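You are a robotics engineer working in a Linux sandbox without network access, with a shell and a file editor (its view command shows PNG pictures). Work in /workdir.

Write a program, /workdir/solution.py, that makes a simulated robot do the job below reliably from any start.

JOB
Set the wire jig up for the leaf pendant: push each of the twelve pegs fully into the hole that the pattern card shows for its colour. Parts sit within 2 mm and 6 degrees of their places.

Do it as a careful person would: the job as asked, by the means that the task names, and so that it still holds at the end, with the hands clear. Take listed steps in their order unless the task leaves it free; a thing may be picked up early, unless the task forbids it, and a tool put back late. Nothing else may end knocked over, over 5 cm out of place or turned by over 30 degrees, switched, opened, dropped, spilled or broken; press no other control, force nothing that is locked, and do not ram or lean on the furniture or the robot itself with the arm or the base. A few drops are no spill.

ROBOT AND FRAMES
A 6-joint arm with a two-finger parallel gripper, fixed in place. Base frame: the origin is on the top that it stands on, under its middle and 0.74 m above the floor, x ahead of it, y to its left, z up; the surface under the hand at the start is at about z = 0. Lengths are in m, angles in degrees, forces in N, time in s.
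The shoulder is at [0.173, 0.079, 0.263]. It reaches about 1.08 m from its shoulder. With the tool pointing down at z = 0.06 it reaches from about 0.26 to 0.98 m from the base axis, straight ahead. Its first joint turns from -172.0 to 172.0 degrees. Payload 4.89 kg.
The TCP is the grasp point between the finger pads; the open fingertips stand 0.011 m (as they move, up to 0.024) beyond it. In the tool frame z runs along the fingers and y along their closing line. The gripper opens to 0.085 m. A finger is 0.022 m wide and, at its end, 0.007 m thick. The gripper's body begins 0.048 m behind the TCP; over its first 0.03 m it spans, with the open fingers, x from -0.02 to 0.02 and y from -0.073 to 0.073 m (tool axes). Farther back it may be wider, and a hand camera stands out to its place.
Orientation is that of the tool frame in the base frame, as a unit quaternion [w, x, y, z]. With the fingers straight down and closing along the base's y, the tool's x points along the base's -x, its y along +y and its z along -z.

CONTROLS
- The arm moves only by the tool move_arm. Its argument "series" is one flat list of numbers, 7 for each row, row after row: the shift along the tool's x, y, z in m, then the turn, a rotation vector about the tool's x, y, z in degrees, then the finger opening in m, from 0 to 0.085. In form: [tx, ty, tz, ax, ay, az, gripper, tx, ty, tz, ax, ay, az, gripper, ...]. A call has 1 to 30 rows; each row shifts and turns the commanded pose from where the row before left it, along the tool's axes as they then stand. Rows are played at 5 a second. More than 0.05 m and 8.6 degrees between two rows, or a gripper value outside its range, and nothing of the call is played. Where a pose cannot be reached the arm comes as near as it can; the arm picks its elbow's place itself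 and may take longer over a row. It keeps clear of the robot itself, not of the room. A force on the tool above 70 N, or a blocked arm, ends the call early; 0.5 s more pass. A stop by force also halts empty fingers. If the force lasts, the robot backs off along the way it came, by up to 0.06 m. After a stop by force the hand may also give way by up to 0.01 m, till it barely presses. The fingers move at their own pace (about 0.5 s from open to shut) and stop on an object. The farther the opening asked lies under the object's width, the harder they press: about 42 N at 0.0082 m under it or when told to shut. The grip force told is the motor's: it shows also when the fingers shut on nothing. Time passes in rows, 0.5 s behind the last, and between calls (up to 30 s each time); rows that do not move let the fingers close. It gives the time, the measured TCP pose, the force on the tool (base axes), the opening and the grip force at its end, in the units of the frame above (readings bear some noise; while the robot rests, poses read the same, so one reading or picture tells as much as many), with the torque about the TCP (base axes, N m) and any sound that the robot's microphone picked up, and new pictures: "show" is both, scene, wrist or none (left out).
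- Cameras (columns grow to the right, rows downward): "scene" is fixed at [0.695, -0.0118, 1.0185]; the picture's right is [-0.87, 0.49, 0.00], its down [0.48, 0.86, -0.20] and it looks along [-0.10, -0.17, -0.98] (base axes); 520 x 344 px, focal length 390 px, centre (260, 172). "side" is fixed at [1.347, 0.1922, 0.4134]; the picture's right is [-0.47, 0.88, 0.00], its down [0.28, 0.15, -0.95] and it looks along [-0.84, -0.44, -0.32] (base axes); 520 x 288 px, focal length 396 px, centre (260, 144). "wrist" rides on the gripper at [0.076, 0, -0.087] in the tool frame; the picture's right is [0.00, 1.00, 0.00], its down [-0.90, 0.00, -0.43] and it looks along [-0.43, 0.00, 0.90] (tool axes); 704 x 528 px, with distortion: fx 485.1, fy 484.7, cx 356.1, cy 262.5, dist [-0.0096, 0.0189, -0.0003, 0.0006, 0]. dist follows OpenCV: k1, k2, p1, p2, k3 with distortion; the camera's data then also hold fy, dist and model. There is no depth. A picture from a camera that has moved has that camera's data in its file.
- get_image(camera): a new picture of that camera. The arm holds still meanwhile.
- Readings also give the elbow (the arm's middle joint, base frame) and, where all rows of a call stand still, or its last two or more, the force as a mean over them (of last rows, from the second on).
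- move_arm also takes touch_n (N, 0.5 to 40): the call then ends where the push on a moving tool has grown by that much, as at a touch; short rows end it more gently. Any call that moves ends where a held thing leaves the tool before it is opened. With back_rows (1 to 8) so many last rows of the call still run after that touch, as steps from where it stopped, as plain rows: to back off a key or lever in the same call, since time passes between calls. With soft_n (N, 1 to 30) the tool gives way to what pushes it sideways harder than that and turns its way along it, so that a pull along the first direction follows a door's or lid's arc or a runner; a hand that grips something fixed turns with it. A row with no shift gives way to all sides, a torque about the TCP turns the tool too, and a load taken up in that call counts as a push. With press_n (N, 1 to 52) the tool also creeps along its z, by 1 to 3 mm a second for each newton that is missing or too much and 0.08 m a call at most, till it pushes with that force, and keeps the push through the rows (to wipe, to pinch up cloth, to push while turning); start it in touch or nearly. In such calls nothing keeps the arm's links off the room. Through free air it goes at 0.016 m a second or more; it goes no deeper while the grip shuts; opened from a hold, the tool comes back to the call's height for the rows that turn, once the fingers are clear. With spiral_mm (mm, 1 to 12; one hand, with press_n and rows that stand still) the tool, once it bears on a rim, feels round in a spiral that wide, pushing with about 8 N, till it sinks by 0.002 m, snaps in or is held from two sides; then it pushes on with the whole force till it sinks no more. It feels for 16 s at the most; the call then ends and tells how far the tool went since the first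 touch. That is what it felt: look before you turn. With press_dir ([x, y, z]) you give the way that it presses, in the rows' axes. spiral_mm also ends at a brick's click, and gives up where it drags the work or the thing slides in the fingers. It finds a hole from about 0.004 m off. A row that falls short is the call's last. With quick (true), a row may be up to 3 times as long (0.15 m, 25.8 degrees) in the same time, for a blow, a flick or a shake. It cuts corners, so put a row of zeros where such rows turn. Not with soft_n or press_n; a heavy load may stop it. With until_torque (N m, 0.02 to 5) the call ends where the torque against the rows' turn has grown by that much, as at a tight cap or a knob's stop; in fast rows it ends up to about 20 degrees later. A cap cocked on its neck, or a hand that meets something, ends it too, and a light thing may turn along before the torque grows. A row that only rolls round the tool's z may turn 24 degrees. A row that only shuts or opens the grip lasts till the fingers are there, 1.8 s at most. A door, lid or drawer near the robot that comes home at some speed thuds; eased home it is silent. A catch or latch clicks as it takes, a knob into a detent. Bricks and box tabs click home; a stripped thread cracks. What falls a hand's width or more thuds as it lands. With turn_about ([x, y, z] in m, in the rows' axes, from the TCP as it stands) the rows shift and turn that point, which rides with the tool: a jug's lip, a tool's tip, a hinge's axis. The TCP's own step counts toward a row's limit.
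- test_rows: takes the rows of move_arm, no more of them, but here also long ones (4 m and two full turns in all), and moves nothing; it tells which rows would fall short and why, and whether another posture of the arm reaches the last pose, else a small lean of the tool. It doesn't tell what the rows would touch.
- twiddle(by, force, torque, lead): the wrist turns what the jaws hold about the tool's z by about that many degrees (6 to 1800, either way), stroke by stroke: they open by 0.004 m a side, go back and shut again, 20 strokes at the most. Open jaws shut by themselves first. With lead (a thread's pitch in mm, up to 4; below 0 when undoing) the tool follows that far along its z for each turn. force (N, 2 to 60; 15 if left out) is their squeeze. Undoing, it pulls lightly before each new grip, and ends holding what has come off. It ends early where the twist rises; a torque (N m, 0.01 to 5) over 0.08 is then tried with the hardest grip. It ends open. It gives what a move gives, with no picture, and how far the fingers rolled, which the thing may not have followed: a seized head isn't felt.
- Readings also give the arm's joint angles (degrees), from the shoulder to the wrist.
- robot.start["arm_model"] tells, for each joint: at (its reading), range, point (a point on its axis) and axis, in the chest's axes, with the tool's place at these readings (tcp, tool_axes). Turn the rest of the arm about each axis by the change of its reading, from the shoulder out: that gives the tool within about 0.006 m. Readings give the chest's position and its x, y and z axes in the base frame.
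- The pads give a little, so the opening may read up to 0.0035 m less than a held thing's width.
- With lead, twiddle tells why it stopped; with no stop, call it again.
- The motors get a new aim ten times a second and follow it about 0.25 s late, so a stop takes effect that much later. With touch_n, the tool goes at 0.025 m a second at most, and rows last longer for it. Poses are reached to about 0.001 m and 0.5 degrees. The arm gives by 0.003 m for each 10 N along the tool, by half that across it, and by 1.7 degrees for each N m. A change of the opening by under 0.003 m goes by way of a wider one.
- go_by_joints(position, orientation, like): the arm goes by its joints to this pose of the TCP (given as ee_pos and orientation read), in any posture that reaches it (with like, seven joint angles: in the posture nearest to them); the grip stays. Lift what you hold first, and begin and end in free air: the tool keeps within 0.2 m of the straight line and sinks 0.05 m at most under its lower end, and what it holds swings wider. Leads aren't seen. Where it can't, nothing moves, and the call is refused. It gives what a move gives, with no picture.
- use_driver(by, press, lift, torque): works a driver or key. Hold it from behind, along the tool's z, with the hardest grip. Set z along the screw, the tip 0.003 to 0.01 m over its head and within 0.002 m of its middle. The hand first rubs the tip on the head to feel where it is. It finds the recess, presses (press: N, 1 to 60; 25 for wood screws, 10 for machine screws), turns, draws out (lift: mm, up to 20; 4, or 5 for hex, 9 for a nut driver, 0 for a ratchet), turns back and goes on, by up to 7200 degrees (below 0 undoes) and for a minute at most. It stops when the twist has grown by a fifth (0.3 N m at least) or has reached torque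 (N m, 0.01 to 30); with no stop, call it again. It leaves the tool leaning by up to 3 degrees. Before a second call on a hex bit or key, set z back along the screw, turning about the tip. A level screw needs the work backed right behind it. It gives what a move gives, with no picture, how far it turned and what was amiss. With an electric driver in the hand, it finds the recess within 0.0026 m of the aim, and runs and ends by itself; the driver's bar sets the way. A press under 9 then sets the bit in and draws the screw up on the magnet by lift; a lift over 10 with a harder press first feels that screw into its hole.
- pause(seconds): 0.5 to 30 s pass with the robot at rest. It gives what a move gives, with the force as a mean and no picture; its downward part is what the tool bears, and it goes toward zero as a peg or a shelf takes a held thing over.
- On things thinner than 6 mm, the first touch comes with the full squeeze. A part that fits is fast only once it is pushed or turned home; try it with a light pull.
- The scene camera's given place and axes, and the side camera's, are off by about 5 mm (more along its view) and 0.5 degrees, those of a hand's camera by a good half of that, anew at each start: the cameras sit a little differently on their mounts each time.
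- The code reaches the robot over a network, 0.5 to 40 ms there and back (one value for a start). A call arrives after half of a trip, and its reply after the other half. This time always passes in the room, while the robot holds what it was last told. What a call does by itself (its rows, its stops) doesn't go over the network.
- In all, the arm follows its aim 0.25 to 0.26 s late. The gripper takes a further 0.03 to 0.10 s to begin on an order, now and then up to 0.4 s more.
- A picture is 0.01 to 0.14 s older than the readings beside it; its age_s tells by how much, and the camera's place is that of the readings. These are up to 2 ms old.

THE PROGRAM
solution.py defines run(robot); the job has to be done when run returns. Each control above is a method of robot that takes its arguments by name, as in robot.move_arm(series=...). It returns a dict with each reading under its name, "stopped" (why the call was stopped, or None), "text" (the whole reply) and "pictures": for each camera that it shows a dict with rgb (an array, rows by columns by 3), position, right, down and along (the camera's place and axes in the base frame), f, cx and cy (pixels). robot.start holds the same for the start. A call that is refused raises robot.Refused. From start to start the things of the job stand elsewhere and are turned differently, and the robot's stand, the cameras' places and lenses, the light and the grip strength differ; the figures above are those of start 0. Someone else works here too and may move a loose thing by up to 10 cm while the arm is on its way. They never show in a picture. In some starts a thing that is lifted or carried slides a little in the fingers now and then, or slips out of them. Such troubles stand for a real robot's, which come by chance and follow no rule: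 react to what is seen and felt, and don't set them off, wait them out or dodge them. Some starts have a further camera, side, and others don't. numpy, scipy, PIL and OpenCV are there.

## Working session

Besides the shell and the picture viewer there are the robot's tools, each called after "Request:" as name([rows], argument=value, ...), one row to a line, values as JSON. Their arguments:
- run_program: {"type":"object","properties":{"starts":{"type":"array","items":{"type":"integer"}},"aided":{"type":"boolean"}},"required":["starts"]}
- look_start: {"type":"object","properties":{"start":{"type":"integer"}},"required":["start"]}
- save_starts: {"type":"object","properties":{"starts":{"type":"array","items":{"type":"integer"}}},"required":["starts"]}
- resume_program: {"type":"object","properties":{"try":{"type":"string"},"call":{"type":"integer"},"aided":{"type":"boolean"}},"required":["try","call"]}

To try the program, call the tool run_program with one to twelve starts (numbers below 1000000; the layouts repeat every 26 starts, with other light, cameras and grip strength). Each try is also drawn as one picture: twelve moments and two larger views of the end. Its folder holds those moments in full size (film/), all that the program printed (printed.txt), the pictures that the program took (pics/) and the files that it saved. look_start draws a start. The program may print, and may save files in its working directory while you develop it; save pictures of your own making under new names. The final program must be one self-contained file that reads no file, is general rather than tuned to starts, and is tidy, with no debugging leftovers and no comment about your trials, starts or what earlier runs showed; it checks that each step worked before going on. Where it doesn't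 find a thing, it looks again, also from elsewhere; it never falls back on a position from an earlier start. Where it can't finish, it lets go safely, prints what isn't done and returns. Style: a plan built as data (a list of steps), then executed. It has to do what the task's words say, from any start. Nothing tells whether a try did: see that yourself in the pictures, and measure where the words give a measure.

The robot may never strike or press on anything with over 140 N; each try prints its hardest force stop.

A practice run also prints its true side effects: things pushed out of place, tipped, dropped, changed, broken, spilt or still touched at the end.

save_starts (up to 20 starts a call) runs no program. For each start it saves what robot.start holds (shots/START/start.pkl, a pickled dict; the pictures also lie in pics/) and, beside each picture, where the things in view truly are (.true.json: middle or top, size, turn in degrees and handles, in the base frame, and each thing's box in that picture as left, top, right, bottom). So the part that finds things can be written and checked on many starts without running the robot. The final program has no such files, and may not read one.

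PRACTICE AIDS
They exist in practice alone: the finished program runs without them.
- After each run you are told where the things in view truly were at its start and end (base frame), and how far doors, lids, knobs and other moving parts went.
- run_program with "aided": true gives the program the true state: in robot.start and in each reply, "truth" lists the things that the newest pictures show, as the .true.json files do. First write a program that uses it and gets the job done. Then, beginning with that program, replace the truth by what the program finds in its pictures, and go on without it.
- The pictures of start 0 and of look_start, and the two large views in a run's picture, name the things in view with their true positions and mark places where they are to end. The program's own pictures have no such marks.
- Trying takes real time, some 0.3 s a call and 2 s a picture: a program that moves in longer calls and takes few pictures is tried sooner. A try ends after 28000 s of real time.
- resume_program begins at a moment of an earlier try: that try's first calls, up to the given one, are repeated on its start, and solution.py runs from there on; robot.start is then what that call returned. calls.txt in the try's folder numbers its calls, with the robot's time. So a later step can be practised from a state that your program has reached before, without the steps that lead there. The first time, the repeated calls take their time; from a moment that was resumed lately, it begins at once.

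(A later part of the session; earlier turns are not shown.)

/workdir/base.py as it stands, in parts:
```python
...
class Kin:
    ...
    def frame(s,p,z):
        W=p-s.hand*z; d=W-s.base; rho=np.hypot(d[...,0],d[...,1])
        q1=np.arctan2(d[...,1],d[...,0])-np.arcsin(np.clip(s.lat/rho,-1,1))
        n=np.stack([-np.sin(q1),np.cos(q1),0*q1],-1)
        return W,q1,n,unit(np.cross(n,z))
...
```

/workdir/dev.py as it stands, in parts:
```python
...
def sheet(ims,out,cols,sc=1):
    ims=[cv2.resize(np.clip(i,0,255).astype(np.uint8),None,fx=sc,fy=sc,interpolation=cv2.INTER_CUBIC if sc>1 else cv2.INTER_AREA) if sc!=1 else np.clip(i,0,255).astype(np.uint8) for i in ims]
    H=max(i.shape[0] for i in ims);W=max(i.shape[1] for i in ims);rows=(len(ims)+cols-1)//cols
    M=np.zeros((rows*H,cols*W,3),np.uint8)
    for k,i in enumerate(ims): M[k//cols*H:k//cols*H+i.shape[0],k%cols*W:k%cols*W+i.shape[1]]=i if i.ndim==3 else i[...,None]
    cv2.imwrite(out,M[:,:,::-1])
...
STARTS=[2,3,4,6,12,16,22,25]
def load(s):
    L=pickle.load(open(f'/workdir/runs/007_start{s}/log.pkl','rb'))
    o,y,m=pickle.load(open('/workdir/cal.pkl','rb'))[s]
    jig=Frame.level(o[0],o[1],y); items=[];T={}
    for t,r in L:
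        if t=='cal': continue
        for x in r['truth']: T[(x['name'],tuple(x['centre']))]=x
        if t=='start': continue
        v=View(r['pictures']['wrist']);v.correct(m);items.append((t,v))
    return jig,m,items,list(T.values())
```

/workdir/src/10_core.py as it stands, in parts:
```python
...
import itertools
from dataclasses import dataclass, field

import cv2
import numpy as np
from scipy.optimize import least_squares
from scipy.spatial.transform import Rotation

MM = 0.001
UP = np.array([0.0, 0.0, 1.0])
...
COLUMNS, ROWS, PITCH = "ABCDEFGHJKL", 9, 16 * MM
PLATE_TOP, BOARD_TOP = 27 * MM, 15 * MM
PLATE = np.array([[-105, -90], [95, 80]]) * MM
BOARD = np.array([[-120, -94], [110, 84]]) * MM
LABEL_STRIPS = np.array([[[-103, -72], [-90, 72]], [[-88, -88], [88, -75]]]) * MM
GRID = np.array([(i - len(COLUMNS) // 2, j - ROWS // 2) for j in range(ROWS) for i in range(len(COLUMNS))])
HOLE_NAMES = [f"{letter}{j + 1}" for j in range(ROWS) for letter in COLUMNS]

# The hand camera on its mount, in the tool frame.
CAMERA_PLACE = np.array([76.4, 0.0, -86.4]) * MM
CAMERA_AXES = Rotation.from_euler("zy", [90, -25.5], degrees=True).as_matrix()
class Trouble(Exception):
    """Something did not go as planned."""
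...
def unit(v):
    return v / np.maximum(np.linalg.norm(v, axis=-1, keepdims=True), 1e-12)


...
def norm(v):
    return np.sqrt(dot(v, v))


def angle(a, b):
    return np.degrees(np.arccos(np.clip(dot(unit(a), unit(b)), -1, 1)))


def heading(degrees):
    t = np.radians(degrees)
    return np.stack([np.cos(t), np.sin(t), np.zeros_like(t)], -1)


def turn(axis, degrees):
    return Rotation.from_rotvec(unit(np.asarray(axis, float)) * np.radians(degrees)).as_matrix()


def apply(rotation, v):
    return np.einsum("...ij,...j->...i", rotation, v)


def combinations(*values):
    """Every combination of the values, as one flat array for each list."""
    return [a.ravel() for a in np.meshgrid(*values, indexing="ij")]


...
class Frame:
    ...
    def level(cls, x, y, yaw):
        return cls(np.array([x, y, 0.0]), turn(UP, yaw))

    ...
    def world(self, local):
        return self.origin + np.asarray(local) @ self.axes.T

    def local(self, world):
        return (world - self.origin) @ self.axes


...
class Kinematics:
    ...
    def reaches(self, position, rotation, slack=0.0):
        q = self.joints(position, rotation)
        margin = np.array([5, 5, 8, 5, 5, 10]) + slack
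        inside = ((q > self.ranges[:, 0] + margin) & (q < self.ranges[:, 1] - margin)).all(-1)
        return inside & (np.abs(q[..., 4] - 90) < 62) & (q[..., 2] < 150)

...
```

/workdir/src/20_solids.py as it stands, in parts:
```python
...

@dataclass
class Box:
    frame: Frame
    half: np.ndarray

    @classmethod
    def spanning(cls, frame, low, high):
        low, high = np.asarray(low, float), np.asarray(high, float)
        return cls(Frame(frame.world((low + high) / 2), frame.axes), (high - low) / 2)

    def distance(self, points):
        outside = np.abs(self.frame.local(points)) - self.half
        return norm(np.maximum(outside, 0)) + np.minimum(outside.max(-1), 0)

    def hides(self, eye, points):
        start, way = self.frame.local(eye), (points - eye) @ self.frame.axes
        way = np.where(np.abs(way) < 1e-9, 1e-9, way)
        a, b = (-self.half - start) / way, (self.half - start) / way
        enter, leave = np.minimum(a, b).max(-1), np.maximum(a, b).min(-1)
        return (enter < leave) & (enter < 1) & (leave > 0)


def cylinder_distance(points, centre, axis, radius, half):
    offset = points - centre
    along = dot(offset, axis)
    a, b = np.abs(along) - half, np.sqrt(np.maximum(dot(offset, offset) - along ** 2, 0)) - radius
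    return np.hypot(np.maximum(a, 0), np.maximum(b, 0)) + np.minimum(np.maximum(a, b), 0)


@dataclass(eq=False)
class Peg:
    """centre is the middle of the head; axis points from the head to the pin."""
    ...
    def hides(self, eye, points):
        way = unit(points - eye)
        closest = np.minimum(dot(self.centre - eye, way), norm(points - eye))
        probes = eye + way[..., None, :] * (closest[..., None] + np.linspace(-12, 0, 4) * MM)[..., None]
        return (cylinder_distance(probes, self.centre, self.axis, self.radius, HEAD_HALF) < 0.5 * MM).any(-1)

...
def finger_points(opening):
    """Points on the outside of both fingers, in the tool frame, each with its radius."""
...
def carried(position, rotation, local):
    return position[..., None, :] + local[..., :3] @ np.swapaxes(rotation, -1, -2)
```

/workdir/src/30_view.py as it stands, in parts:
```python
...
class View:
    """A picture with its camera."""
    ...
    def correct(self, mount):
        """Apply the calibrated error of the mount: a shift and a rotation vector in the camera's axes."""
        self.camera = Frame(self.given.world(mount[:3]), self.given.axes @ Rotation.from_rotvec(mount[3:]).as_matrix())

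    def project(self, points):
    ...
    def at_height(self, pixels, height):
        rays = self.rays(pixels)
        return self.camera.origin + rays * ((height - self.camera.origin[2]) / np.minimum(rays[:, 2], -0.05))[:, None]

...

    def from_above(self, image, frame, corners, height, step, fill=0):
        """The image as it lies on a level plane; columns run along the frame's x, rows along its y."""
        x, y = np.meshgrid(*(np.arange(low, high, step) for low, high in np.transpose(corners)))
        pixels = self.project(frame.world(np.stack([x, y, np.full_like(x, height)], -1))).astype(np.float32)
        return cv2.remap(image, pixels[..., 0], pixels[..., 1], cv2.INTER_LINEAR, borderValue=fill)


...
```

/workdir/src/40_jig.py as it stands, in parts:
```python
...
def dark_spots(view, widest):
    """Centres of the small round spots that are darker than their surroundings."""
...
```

View /workdir/v/board.png

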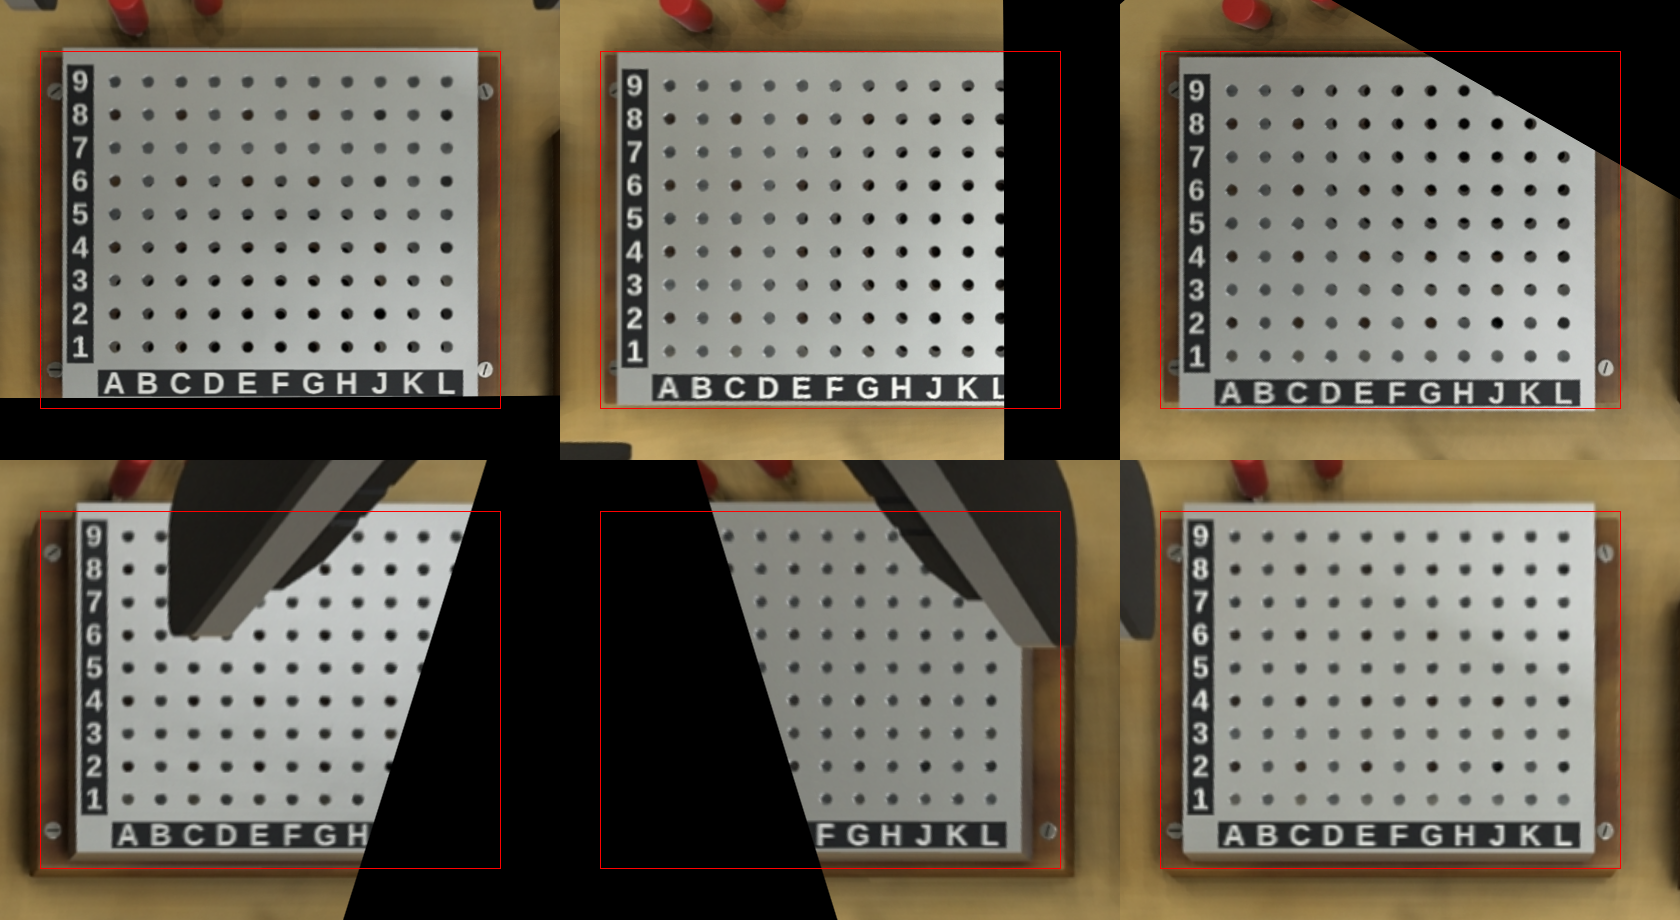

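```bash
cd /workdir; python3 - <<'E'
s=open('src/10_core.py').read()
s=s.replace("BOARD = np.array([[-120, -94], [110, 84]]) * MM","BOARD = np.array([[-120, -92], [110, 82]]) * MM")
s=s.replace("PLATE_TOP, BOARD_TOP = 27 * MM, 15 * MM","PLATE_TOP, BOARD_TOP = 27 * MM, 16 * MM")
s=s.replace("""# The hand camera on its mount""","""# The other things on the table.
HOLDER = np.array([90, 150, 22]) * MM
HOLDER_HOLES = np.array([(x, y, 22) for x in (-24, 24) for y in (-50, 0, 50)]) * MM
REEL_RADIUS, REEL_TOP = 28 * MM, 30 * MM
CARD_LENGTH = 0.30

# The hand camera on its mount""")
s=s.replace("from dataclasses import dataclass, field\n","from dataclasses import dataclass, field\nfrom functools import cached_property\n")
s=s.replace("""        return inside & (np.abs(q[..., 4] - 90) < 62) & (q[..., 2] < 150)""","""        return inside & (np.abs(q[..., 4] - 90) < 62) & (q[..., 2] < 150) & (q[..., 0] > -104 + slack)""")
open('src/10_core.py','w').write(s)
s=open('src/30_view.py').read()
s=s.replace('''    def from_above(self''','''    def read(self, image, points, outside=0.0):
        """The image's values where the points appear."""
        pixels = self.project(points).astype(np.float32).reshape(-1, points.shape[-2], 2)
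        values = [cv2.remap(image, part, None, cv2.INTER_LINEAR, borderValue=outside)
                  for part in np.array_split(pixels, 1 + len(pixels) // 30000)]
        return np.concatenate(values).reshape(points.shape[:-1] + image.shape[2:])

    def from_above(self''')
s=s.replace('''        pixels = self.project(frame.world(np.stack([x, y, np.full_like(x, height)], -1))).astype(np.float32)
        return cv2.remap(image, pixels[..., 0], pixels[..., 1], cv2.INTER_LINEAR, borderValue=fill)
''','''        return self.read(image, frame.world(np.stack([x, y, np.full_like(x, height)], -1)), fill)


@dataclass
class Optics:
    """What calibration found: the mount's error, the colour of white and the table's saturation."""
    mount: np.ndarray
    white: np.ndarray
    table: float = 0.45


class HandView(View):
    """A picture of the calibrated hand camera, sorted into colours."""

    def __init__(self, picture, opening, optics):
        super().__init__(picture)
        self.correct(optics.mount)
        self.opening, self.optics = opening, optics
        self.balanced = cv2.GaussianBlur(self.rgb, (0, 0), 0.8) / optics.white + 4
        rotation = self.given.axes @ CAMERA_AXES.T
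        self.tool = Frame(self.given.origin - rotation @ CAMERA_PLACE, rotation)

    @cached_property
    def saturation(self):
        return 1 - self.balanced.min(-1) / self.balanced.max(-1)

    @cached_property
    def masks(self):
        r, g, b = np.moveaxis(self.balanced, -1, 0)
        vivid = self.saturation > self.optics.table + 0.28 * (1 - self.optics.table)
        masks = {"red": np.maximum(g, b) < 0.5 * r, "green": np.maximum(r, b) < 0.82 * g,
                 "blue": np.maximum(r, g) < 0.78 * b, "yellow": vivid & (g > 0.72 * r) & (g < 1.05 * r)}
        return {colour: (mask & (r + g + b > 45)).astype(np.uint8) for colour, mask in masks.items()}

    @cached_property
    def edges(self):
        """For each colour, the distance in pixels to the edge of its patches; below zero inside."""
        edges = {}
        for colour, mask in self.masks.items():
            inside, outside = (cv2.distanceTransform(m, cv2.DIST_L2, cv2.DIST_MASK_PRECISE) for m in (mask, 1 - mask))
            edges[colour] = cv2.GaussianBlur(np.minimum(outside, 99) - inside + mask - 0.5, (0, 0), 0.8)
        return edges

    @cached_property
    def uncovered(self):
        """One where the fingers do not hide the scene."""
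        free = np.ones(self.rgb.shape[:2], np.float32)
        for finger in np.split(self.project(self.tool.world(finger_points(self.opening)[:, :3])), 2):
            cv2.fillConvexPoly(free, cv2.convexHull(finger.astype(np.int32)), 0)
        return cv2.erode(free, np.ones((9, 9)))

    @cached_property
    def open_to(self):
        """For each colour, one where neither a finger nor a peg of another colour can hide it."""
        return {colour: self.uncovered * (sum(self.masks.values()) == mask) for colour, mask in self.masks.items()}

    def sees(self, points, solids, colour=None):
        seen = self.read(self.open_to[colour] if colour else self.uncovered, points) > 0.5
        for solid in solids:
            seen &= ~solid.hides(self.camera.origin, points)
        return seen
''')
open('src/30_view.py','w').write(s)

s=open('src/40_jig.py').read()
s+='''

def measure_optics(picture, jig, mount):
    """The plate shows what is white, and the commonest colour round it is the table's."""
    view = HandView(picture, 0.085, Optics(mount, np.ones(3)))
    white = np.median(view.from_above(view.rgb, jig, PLATE * 0.7, PLATE_TOP, 2 * MM), axis=(0, 1))
    view = HandView(picture, 0.085, Optics(mount, white / white.mean()))
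    r, g, _ = np.moveaxis(view.balanced, -1, 0)
    return Optics(mount, view.optics.white, np.median(view.saturation[(view.saturation > 0.2) & (g > 0.75 * r)]))
'''
open('src/40_jig.py','w').write(s)
E
cat > src/45_things.py <<'E'


# ---------------------------------------------------------------- the card, the holders and the reels

def card_foot(view, jig):
    """The middle, the direction and the width of the line where the card meets the table."""
    corners, step = np.array([[-0.36, PLATE[1, 1] + 20 * MM], [0.36, 0.26]]), 1 * MM
    pale = view.from_above(view.saturation, jig, corners, 0, step, 1.0) < view.optics.table / 2
    pale = cv2.morphologyEx(pale.astype(np.uint8), cv2.MORPH_OPEN, np.ones((9, 9)))
    columns = np.flatnonzero(pale.any(0))
    edge = corners[0] + np.c_[columns, pale.argmax(0)[columns] - 0.5] * step
    if len(edge) < 200:
        raise Trouble("the card is not in view")
    lines = [np.polyfit(*edge[[i, i + 100]].T, 1) for i in range(0, len(edge) - 100, 5)]
    on_line = max((np.abs(np.polyval(line, edge[:, 0]) - edge[:, 1]) < 1.5 * MM for line in lines), key=np.sum)
    line = np.polyfit(*edge[on_line].T, 1)
    left, right = (jig.world([u, np.polyval(line, u), 0]) for u in edge[on_line][[0, -1], 0])
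    return (left + right) / 2, unit(right - left), norm(right - left)


def read_card(view, jig):
    """The card as a solid, and the colour that it shows for each marked hole."""
    foot, along, width = card_foot(view, jig)
    rays = view.rays(dark_spots(view, 15))
    pitches = np.arange(15, 35, 0.05) * MM

    def lattice(slope):
        """How well the spots form a square lattice if the card stands at this slope."""
        up = turn(along, slope) @ np.cross(UP, along)
        face = Frame(foot, np.stack([along, up, np.cross(along, up)], -1))
        eye, ways = face.local(view.camera.origin), rays @ face.axes
        spots = (eye - ways * eye[2] / ways[:, 2:])[:, :2]
        waves = np.exp(2j * np.pi * spots / pitches[:, None, None]).mean(1)
        best = np.abs(waves).sum(-1).argmax()
        return np.abs(waves[best]).sum(), face, spots, pitches[best], np.angle(waves[best]) / (2 * np.pi)

    _, face, spots, pitch, phase = max(map(lattice, np.arange(45, 85, 0.5)), key=lambda fit: fit[0])
    nodes = np.round(spots / pitch - phase)
    dots = {tuple(node) for node in nodes[norm(spots / pitch - phase - nodes) < 0.12]}
    count, middle = max(((sum(tuple(node) in dots for node in GRID + dot), dot) for dot in dots), default=(0, 0))
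    if count < 0.85 * len(GRID):
        raise Trouble("the card's grid is not clear")
    ring = face.world(np.c_[(GRID + middle + phase) * pitch, np.zeros(len(GRID))][:, None]
                      + 0.22 * pitch * heading(np.arange(0, 360, 30)))
    pattern = {name: colour for colour, mask in view.masks.items()
               for name, share in zip(HOLE_NAMES, view.read(mask, ring).mean(-1)) if share > 0.6}
    return Box.spanning(face, [-width / 2, 0, -0.15], [width / 2, CARD_LENGTH, 0]), pattern


def holder_box(frame):
    return Box.spanning(frame, HOLDER * [-0.5, -0.5, 0], HOLDER * [0.5, 0.5, 1])


def wood(view):
    """One where the picture shows brown wood, zero elsewhere."""
    r, g, _ = np.moveaxis(view.balanced, -1, 0)
    return ((g < 0.755 * r) & (g > 0.5 * r) & (view.saturation > 0.25)).astype(np.float32)


def find_holders(views, jig):
    """The holders in the views, each found by the six holes in its brown top."""
    spots = np.vstack([view.at_height(dark_spots(view, 25), HOLDER[2]) for view in views])
    spots = spots[np.abs(jig.local(spots)[:, :2] - BOARD.mean(0)).__gt__(np.diff(BOARD, axis=0) / 2).any(-1)]
    woods = [wood(view) for view in views]

    def brown(points):
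        seen = sum(view.read(view.uncovered, points) for view in views)
        return sum(view.read(w * view.uncovered, points) for view, w in zip(views, woods)) / np.maximum(seen, 0.1), seen

    if len(spots):
        spots = spots[brown(spots[:, None] + 8 * MM * heading(np.arange(0, 360, 30)))[0].mean(-1) > 0.7]
    if len(spots) < 3:
        return []
    index, hole, yaw = combinations(range(len(spots)), range(3), np.arange(0, 360, 2))
    rotations = Rotation.from_euler("z", yaw, degrees=True).as_matrix()
    origins = spots[index] - apply(rotations, HOLDER_HOLES[hole])
    holes = carried(origins, rotations, HOLDER_HOLES)
    gaps, nearest = KDTree(spots).query(holes)
    score = np.maximum(1 - (gaps / (4 * MM)) ** 2, 0).sum(-1)
    top = np.stack(combinations(np.linspace(-0.45, 0.45, 7), np.linspace(-0.47, 0.47, 11), [1]), -1) * HOLDER
    holders = []
    for i in np.argsort(-score)[:np.sum(score > 3.2)]:
        if any(holder.distance(origins[i]) < HOLDER[0] / 2 - 5 * MM for holder in holders):
            continue
        share, seen = brown(carried(origins[i], rotations[i], top)[None])
        if np.mean(seen > 0.5) > 0.9 and share.mean() > 0.75:
            found = gaps[i] < 4 * MM
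            fit = least_squares(lambda x: (Frame.level(*x).world(HOLDER_HOLES[found]) - spots[nearest[i, found]]).ravel(),
                                [*origins[i, :2], yaw[i]])
            holders.append(holder_box(Frame.level(*fit.x)))
    return holders


def find_reels(views, card):
    """The wire reels, known by the label inside their coloured rim."""
    centres = []
    for view, colour in itertools.product(views, ("red", "green", "blue")):
        contours, family = cv2.findContours(view.masks[colour], cv2.RETR_CCOMP, cv2.CHAIN_APPROX_NONE)
        for contour, (*_, parent) in zip(contours, family[0] if contours else []):
            label = view.at_height(contour, REEL_TOP)
            centre, radius = label.mean(0), norm(label - label.mean(0))
            if (parent >= 0 and 0.4 * REEL_RADIUS < radius.min() and radius.max() < 0.9 * REEL_RADIUS
                    and not card.hides(view.camera.origin, centre) and all(norm(centre - c) > REEL_RADIUS for c in centres)):
                centres.append(centre)
    return [Drum(centre * [1, 1, 0.5], REEL_RADIUS + 1 * MM, REEL_TOP / 2) for centre in centres]
E
python3 - <<'E'
s=open('/workdir/src/10_core.py').read()
s=s.replace("from scipy.spatial.transform import Rotation","from scipy.spatial import KDTree\nfrom scipy.spatial.transform import Rotation")
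open('/workdir/src/10_core.py','w').write(s)
s=open('/workdir/src/20_solids.py').read()
s=s.replace('''@dataclass(eq=False)
class Peg:''','''@dataclass
class Drum:
    """An upright cylinder."""
    centre: np.ndarray
    radius: float
    half: float

    def distance(self, points):
        return cylinder_distance(points, self.centre, UP, self.radius, self.half)


@dataclass(eq=False)
class Peg:''')
open('/workdir/src/20_solids.py','w').write(s)
s=open('/workdir/dev.py').read()
s=s.replace("v=View(r['pictures']['wrist']);v.correct(m);items.append((t,v))","v=HandView(r['pictures']['wrist'],0.085,opt);items.append((t,v))")
s=s.replace("items=[];T={}","items=[];T={};opt=measure_optics([r for t,r in L if t=='survey'][5]['pictures']['wrist'],jig,m)")
open('/workdir/dev.py','w').write(s)
E
cat > t_things.py <<'E'
exec(open('dev.py').read())
for s in STARTS:
    jig,m,items,T=load(s)
    S=[v for t,v in items if t=='survey']
    v=[v for t,v in items if t=='card'][0]
    t0=time.time()
    card,pat=read_card(v,jig)
    t1=time.time()
    H=find_holders(S,jig);t2=time.time();Rl=find_reels(S,card)
    print(s,v.optics.white,round(v.optics.table,2),len(pat),sorted(pat.items())==sorted(dict(F6='green',C7='blue',J7='blue',C4='red',J4='red',D2='red',H2='red',F9='yellow',F3='yellow',F1='yellow',A6='yellow',L6='yellow').items()),
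      'foot',jig.local(card.frame.world([0,-card.half[1],card.half[2]])),round(2*card.half[0],3),round(card.frame.yaw-jig.yaw,1),round(angle(card.frame.axes[:,2],UP),1),round(t1-t0,1),round(t2-t1,1))
    for x in T:
        c=np.array(x['centre'])
        if 'holder' in x['name']: print('   holder',min([(round(norm(h.frame.origin-c)*1000,1),round((h.frame.yaw-x['yaw']+90)%180-90,1)) for h in H],default=None),len(H),end='')
        if 'reel' in x['name']: print('  reel',min([round(norm(h.centre-c)*1000,1) for h in Rl],default=None),len(Rl),end='')
        if 'pattern' in x['name']: print('  card',jig.local(c),(x['yaw']-jig.yaw),end='')
    print()
E
python3 t_things.py 2>&1 | sed 's/np.float64//g'
```

```text
2 [0.992 1.019 0.988] 0.45 11 False foot [-0.009  0.153  0.   ] 0.426 1.2 59.5 0.3 0.3
   holder ((0.5), (-0.0)) 2  card [-0.011  0.247  0.133] 0.9674947191975036   holder ((0.9), (-0.0)) 2  reel 0.8 3  reel 0.8 3  reel 0.7 3
3 [1.017 1.002 0.982] 0.44 12 True foot [0.    0.153 0.   ] 0.426 -0.2 59.5 0.3 0.3
  reel 0.7 3  reel 0.7 3   holder ((0.3), (0.3)) 2  card [-0.     0.247  0.133] -0.04724673145142333   holder ((0.7), (0.3)) 2  reel 0.6 3
4 [1.02  1.006 0.975] 0.42 11 False foot [-0.007  0.144  0.   ] 0.424 -2.0 60.5 0.3 0.3
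  card [-0.005  0.238  0.133] -2.028769299867264   holder ((0.5), (0.3)) 2   holder ((0.1), (-0.1)) 2  reel 0.7 3  reel 0.2 3  reel 0.7 3
6 [0.995 1.016 0.989] 0.46 11 False foot [-0.036  0.142  0.   ] 0.427 3.0 60.0 0.3 0.3
  card [-0.041  0.236  0.133] 2.9885692595640307   holder ((0.5), (-0.1)) 2   holder ((0.9), (-0.5)) 2  reel 0.7 3  reel 0.4 3  reel 0.4 3
12 [1.032 1.01  0.958] 0.45 11 False foot [-0.007  0.142  0.   ] 0.425 3.2 60.5 0.3 0.3
   holder ((0.3), (0.3)) 2  reel 0.7 3  reel 0.5 3  reel 0.8 3  card [-0.014  0.236  0.133] 2.946724155458071   holder ((0.9), (-0.0)) 2
16 [1.008 1.02  0.972] 0.45 11 False foot [0.004 0.147 0.   ] 0.426 1.2 60.0 0.3 0.3
   holder ((0.5), (0.0)) 2  card [0.001 0.241 0.133] 0.9890532020687886  reel 0.8 3   holder ((0.5), (-0.1)) 2  reel 0.7 3  reel 0.7 3
22 [0.965 1.009 1.026] 0.44 11 False foot [0.035 0.133 0.   ] 0.426 -0.2 59.5 0.3 0.3
   holder ((1.3), (0.1)) 2  card [0.033 0.229 0.133] -0.02927784604978001   holder ((0.7), (-0.3)) 2  reel 1.1 3  reel 1.3 3  reel 1.6 3
25 [1.05  1.015 0.934] 0.46 11 False foot [-0.005  0.15   0.   ] 0.426 -0.0 59.5 0.3 0.3
   holder ((0.7), (-0.2)) 2  card [-0.005  0.244  0.133] 0.008375435061140024   holder ((0.1), (-0.1)) 2  reel 0.2 3  reel 0.2 3  reel 0.1 3
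```

```bash
cd /workdir; cat > t_c2.py <<'E'
exec(open('dev.py').read())
ims=[]
for s in (2,22):
    jig,m,items,T=load(s)
    v=[v for t,v in items if t=='card'][0]
    card,pat=read_card(v,jig);print(pat)
    im=v.rgb.copy()
    for c,mk in v.masks.items(): im[mk>0]={'red':(255,0,255),'green':(0,255,0),'blue':(0,255,255),'yellow':(90,60,0)}[c]
    im*= (0.6+0.4*v.uncovered)[...,None]
    ims.append(im)
sheet(ims,'v/c2.png',2,1)
E
python3 t_c2.py
```

```text
{'E2': 'red', 'J2': 'red', 'D4': 'red', 'K4': 'red', 'G6': 'green', 'D7': 'blue', 'K7': 'blue', 'G1': 'yellow', 'G3': 'yellow', 'B6': 'yellow', 'G9': 'yellow'}
{'E2': 'red', 'J2': 'red', 'D4': 'red', 'K4': 'red', 'G6': 'green', 'D7': 'blue', 'K7': 'blue', 'G1': 'yellow', 'G3': 'yellow', 'B6': 'yellow', 'G9': 'yellow'}
```

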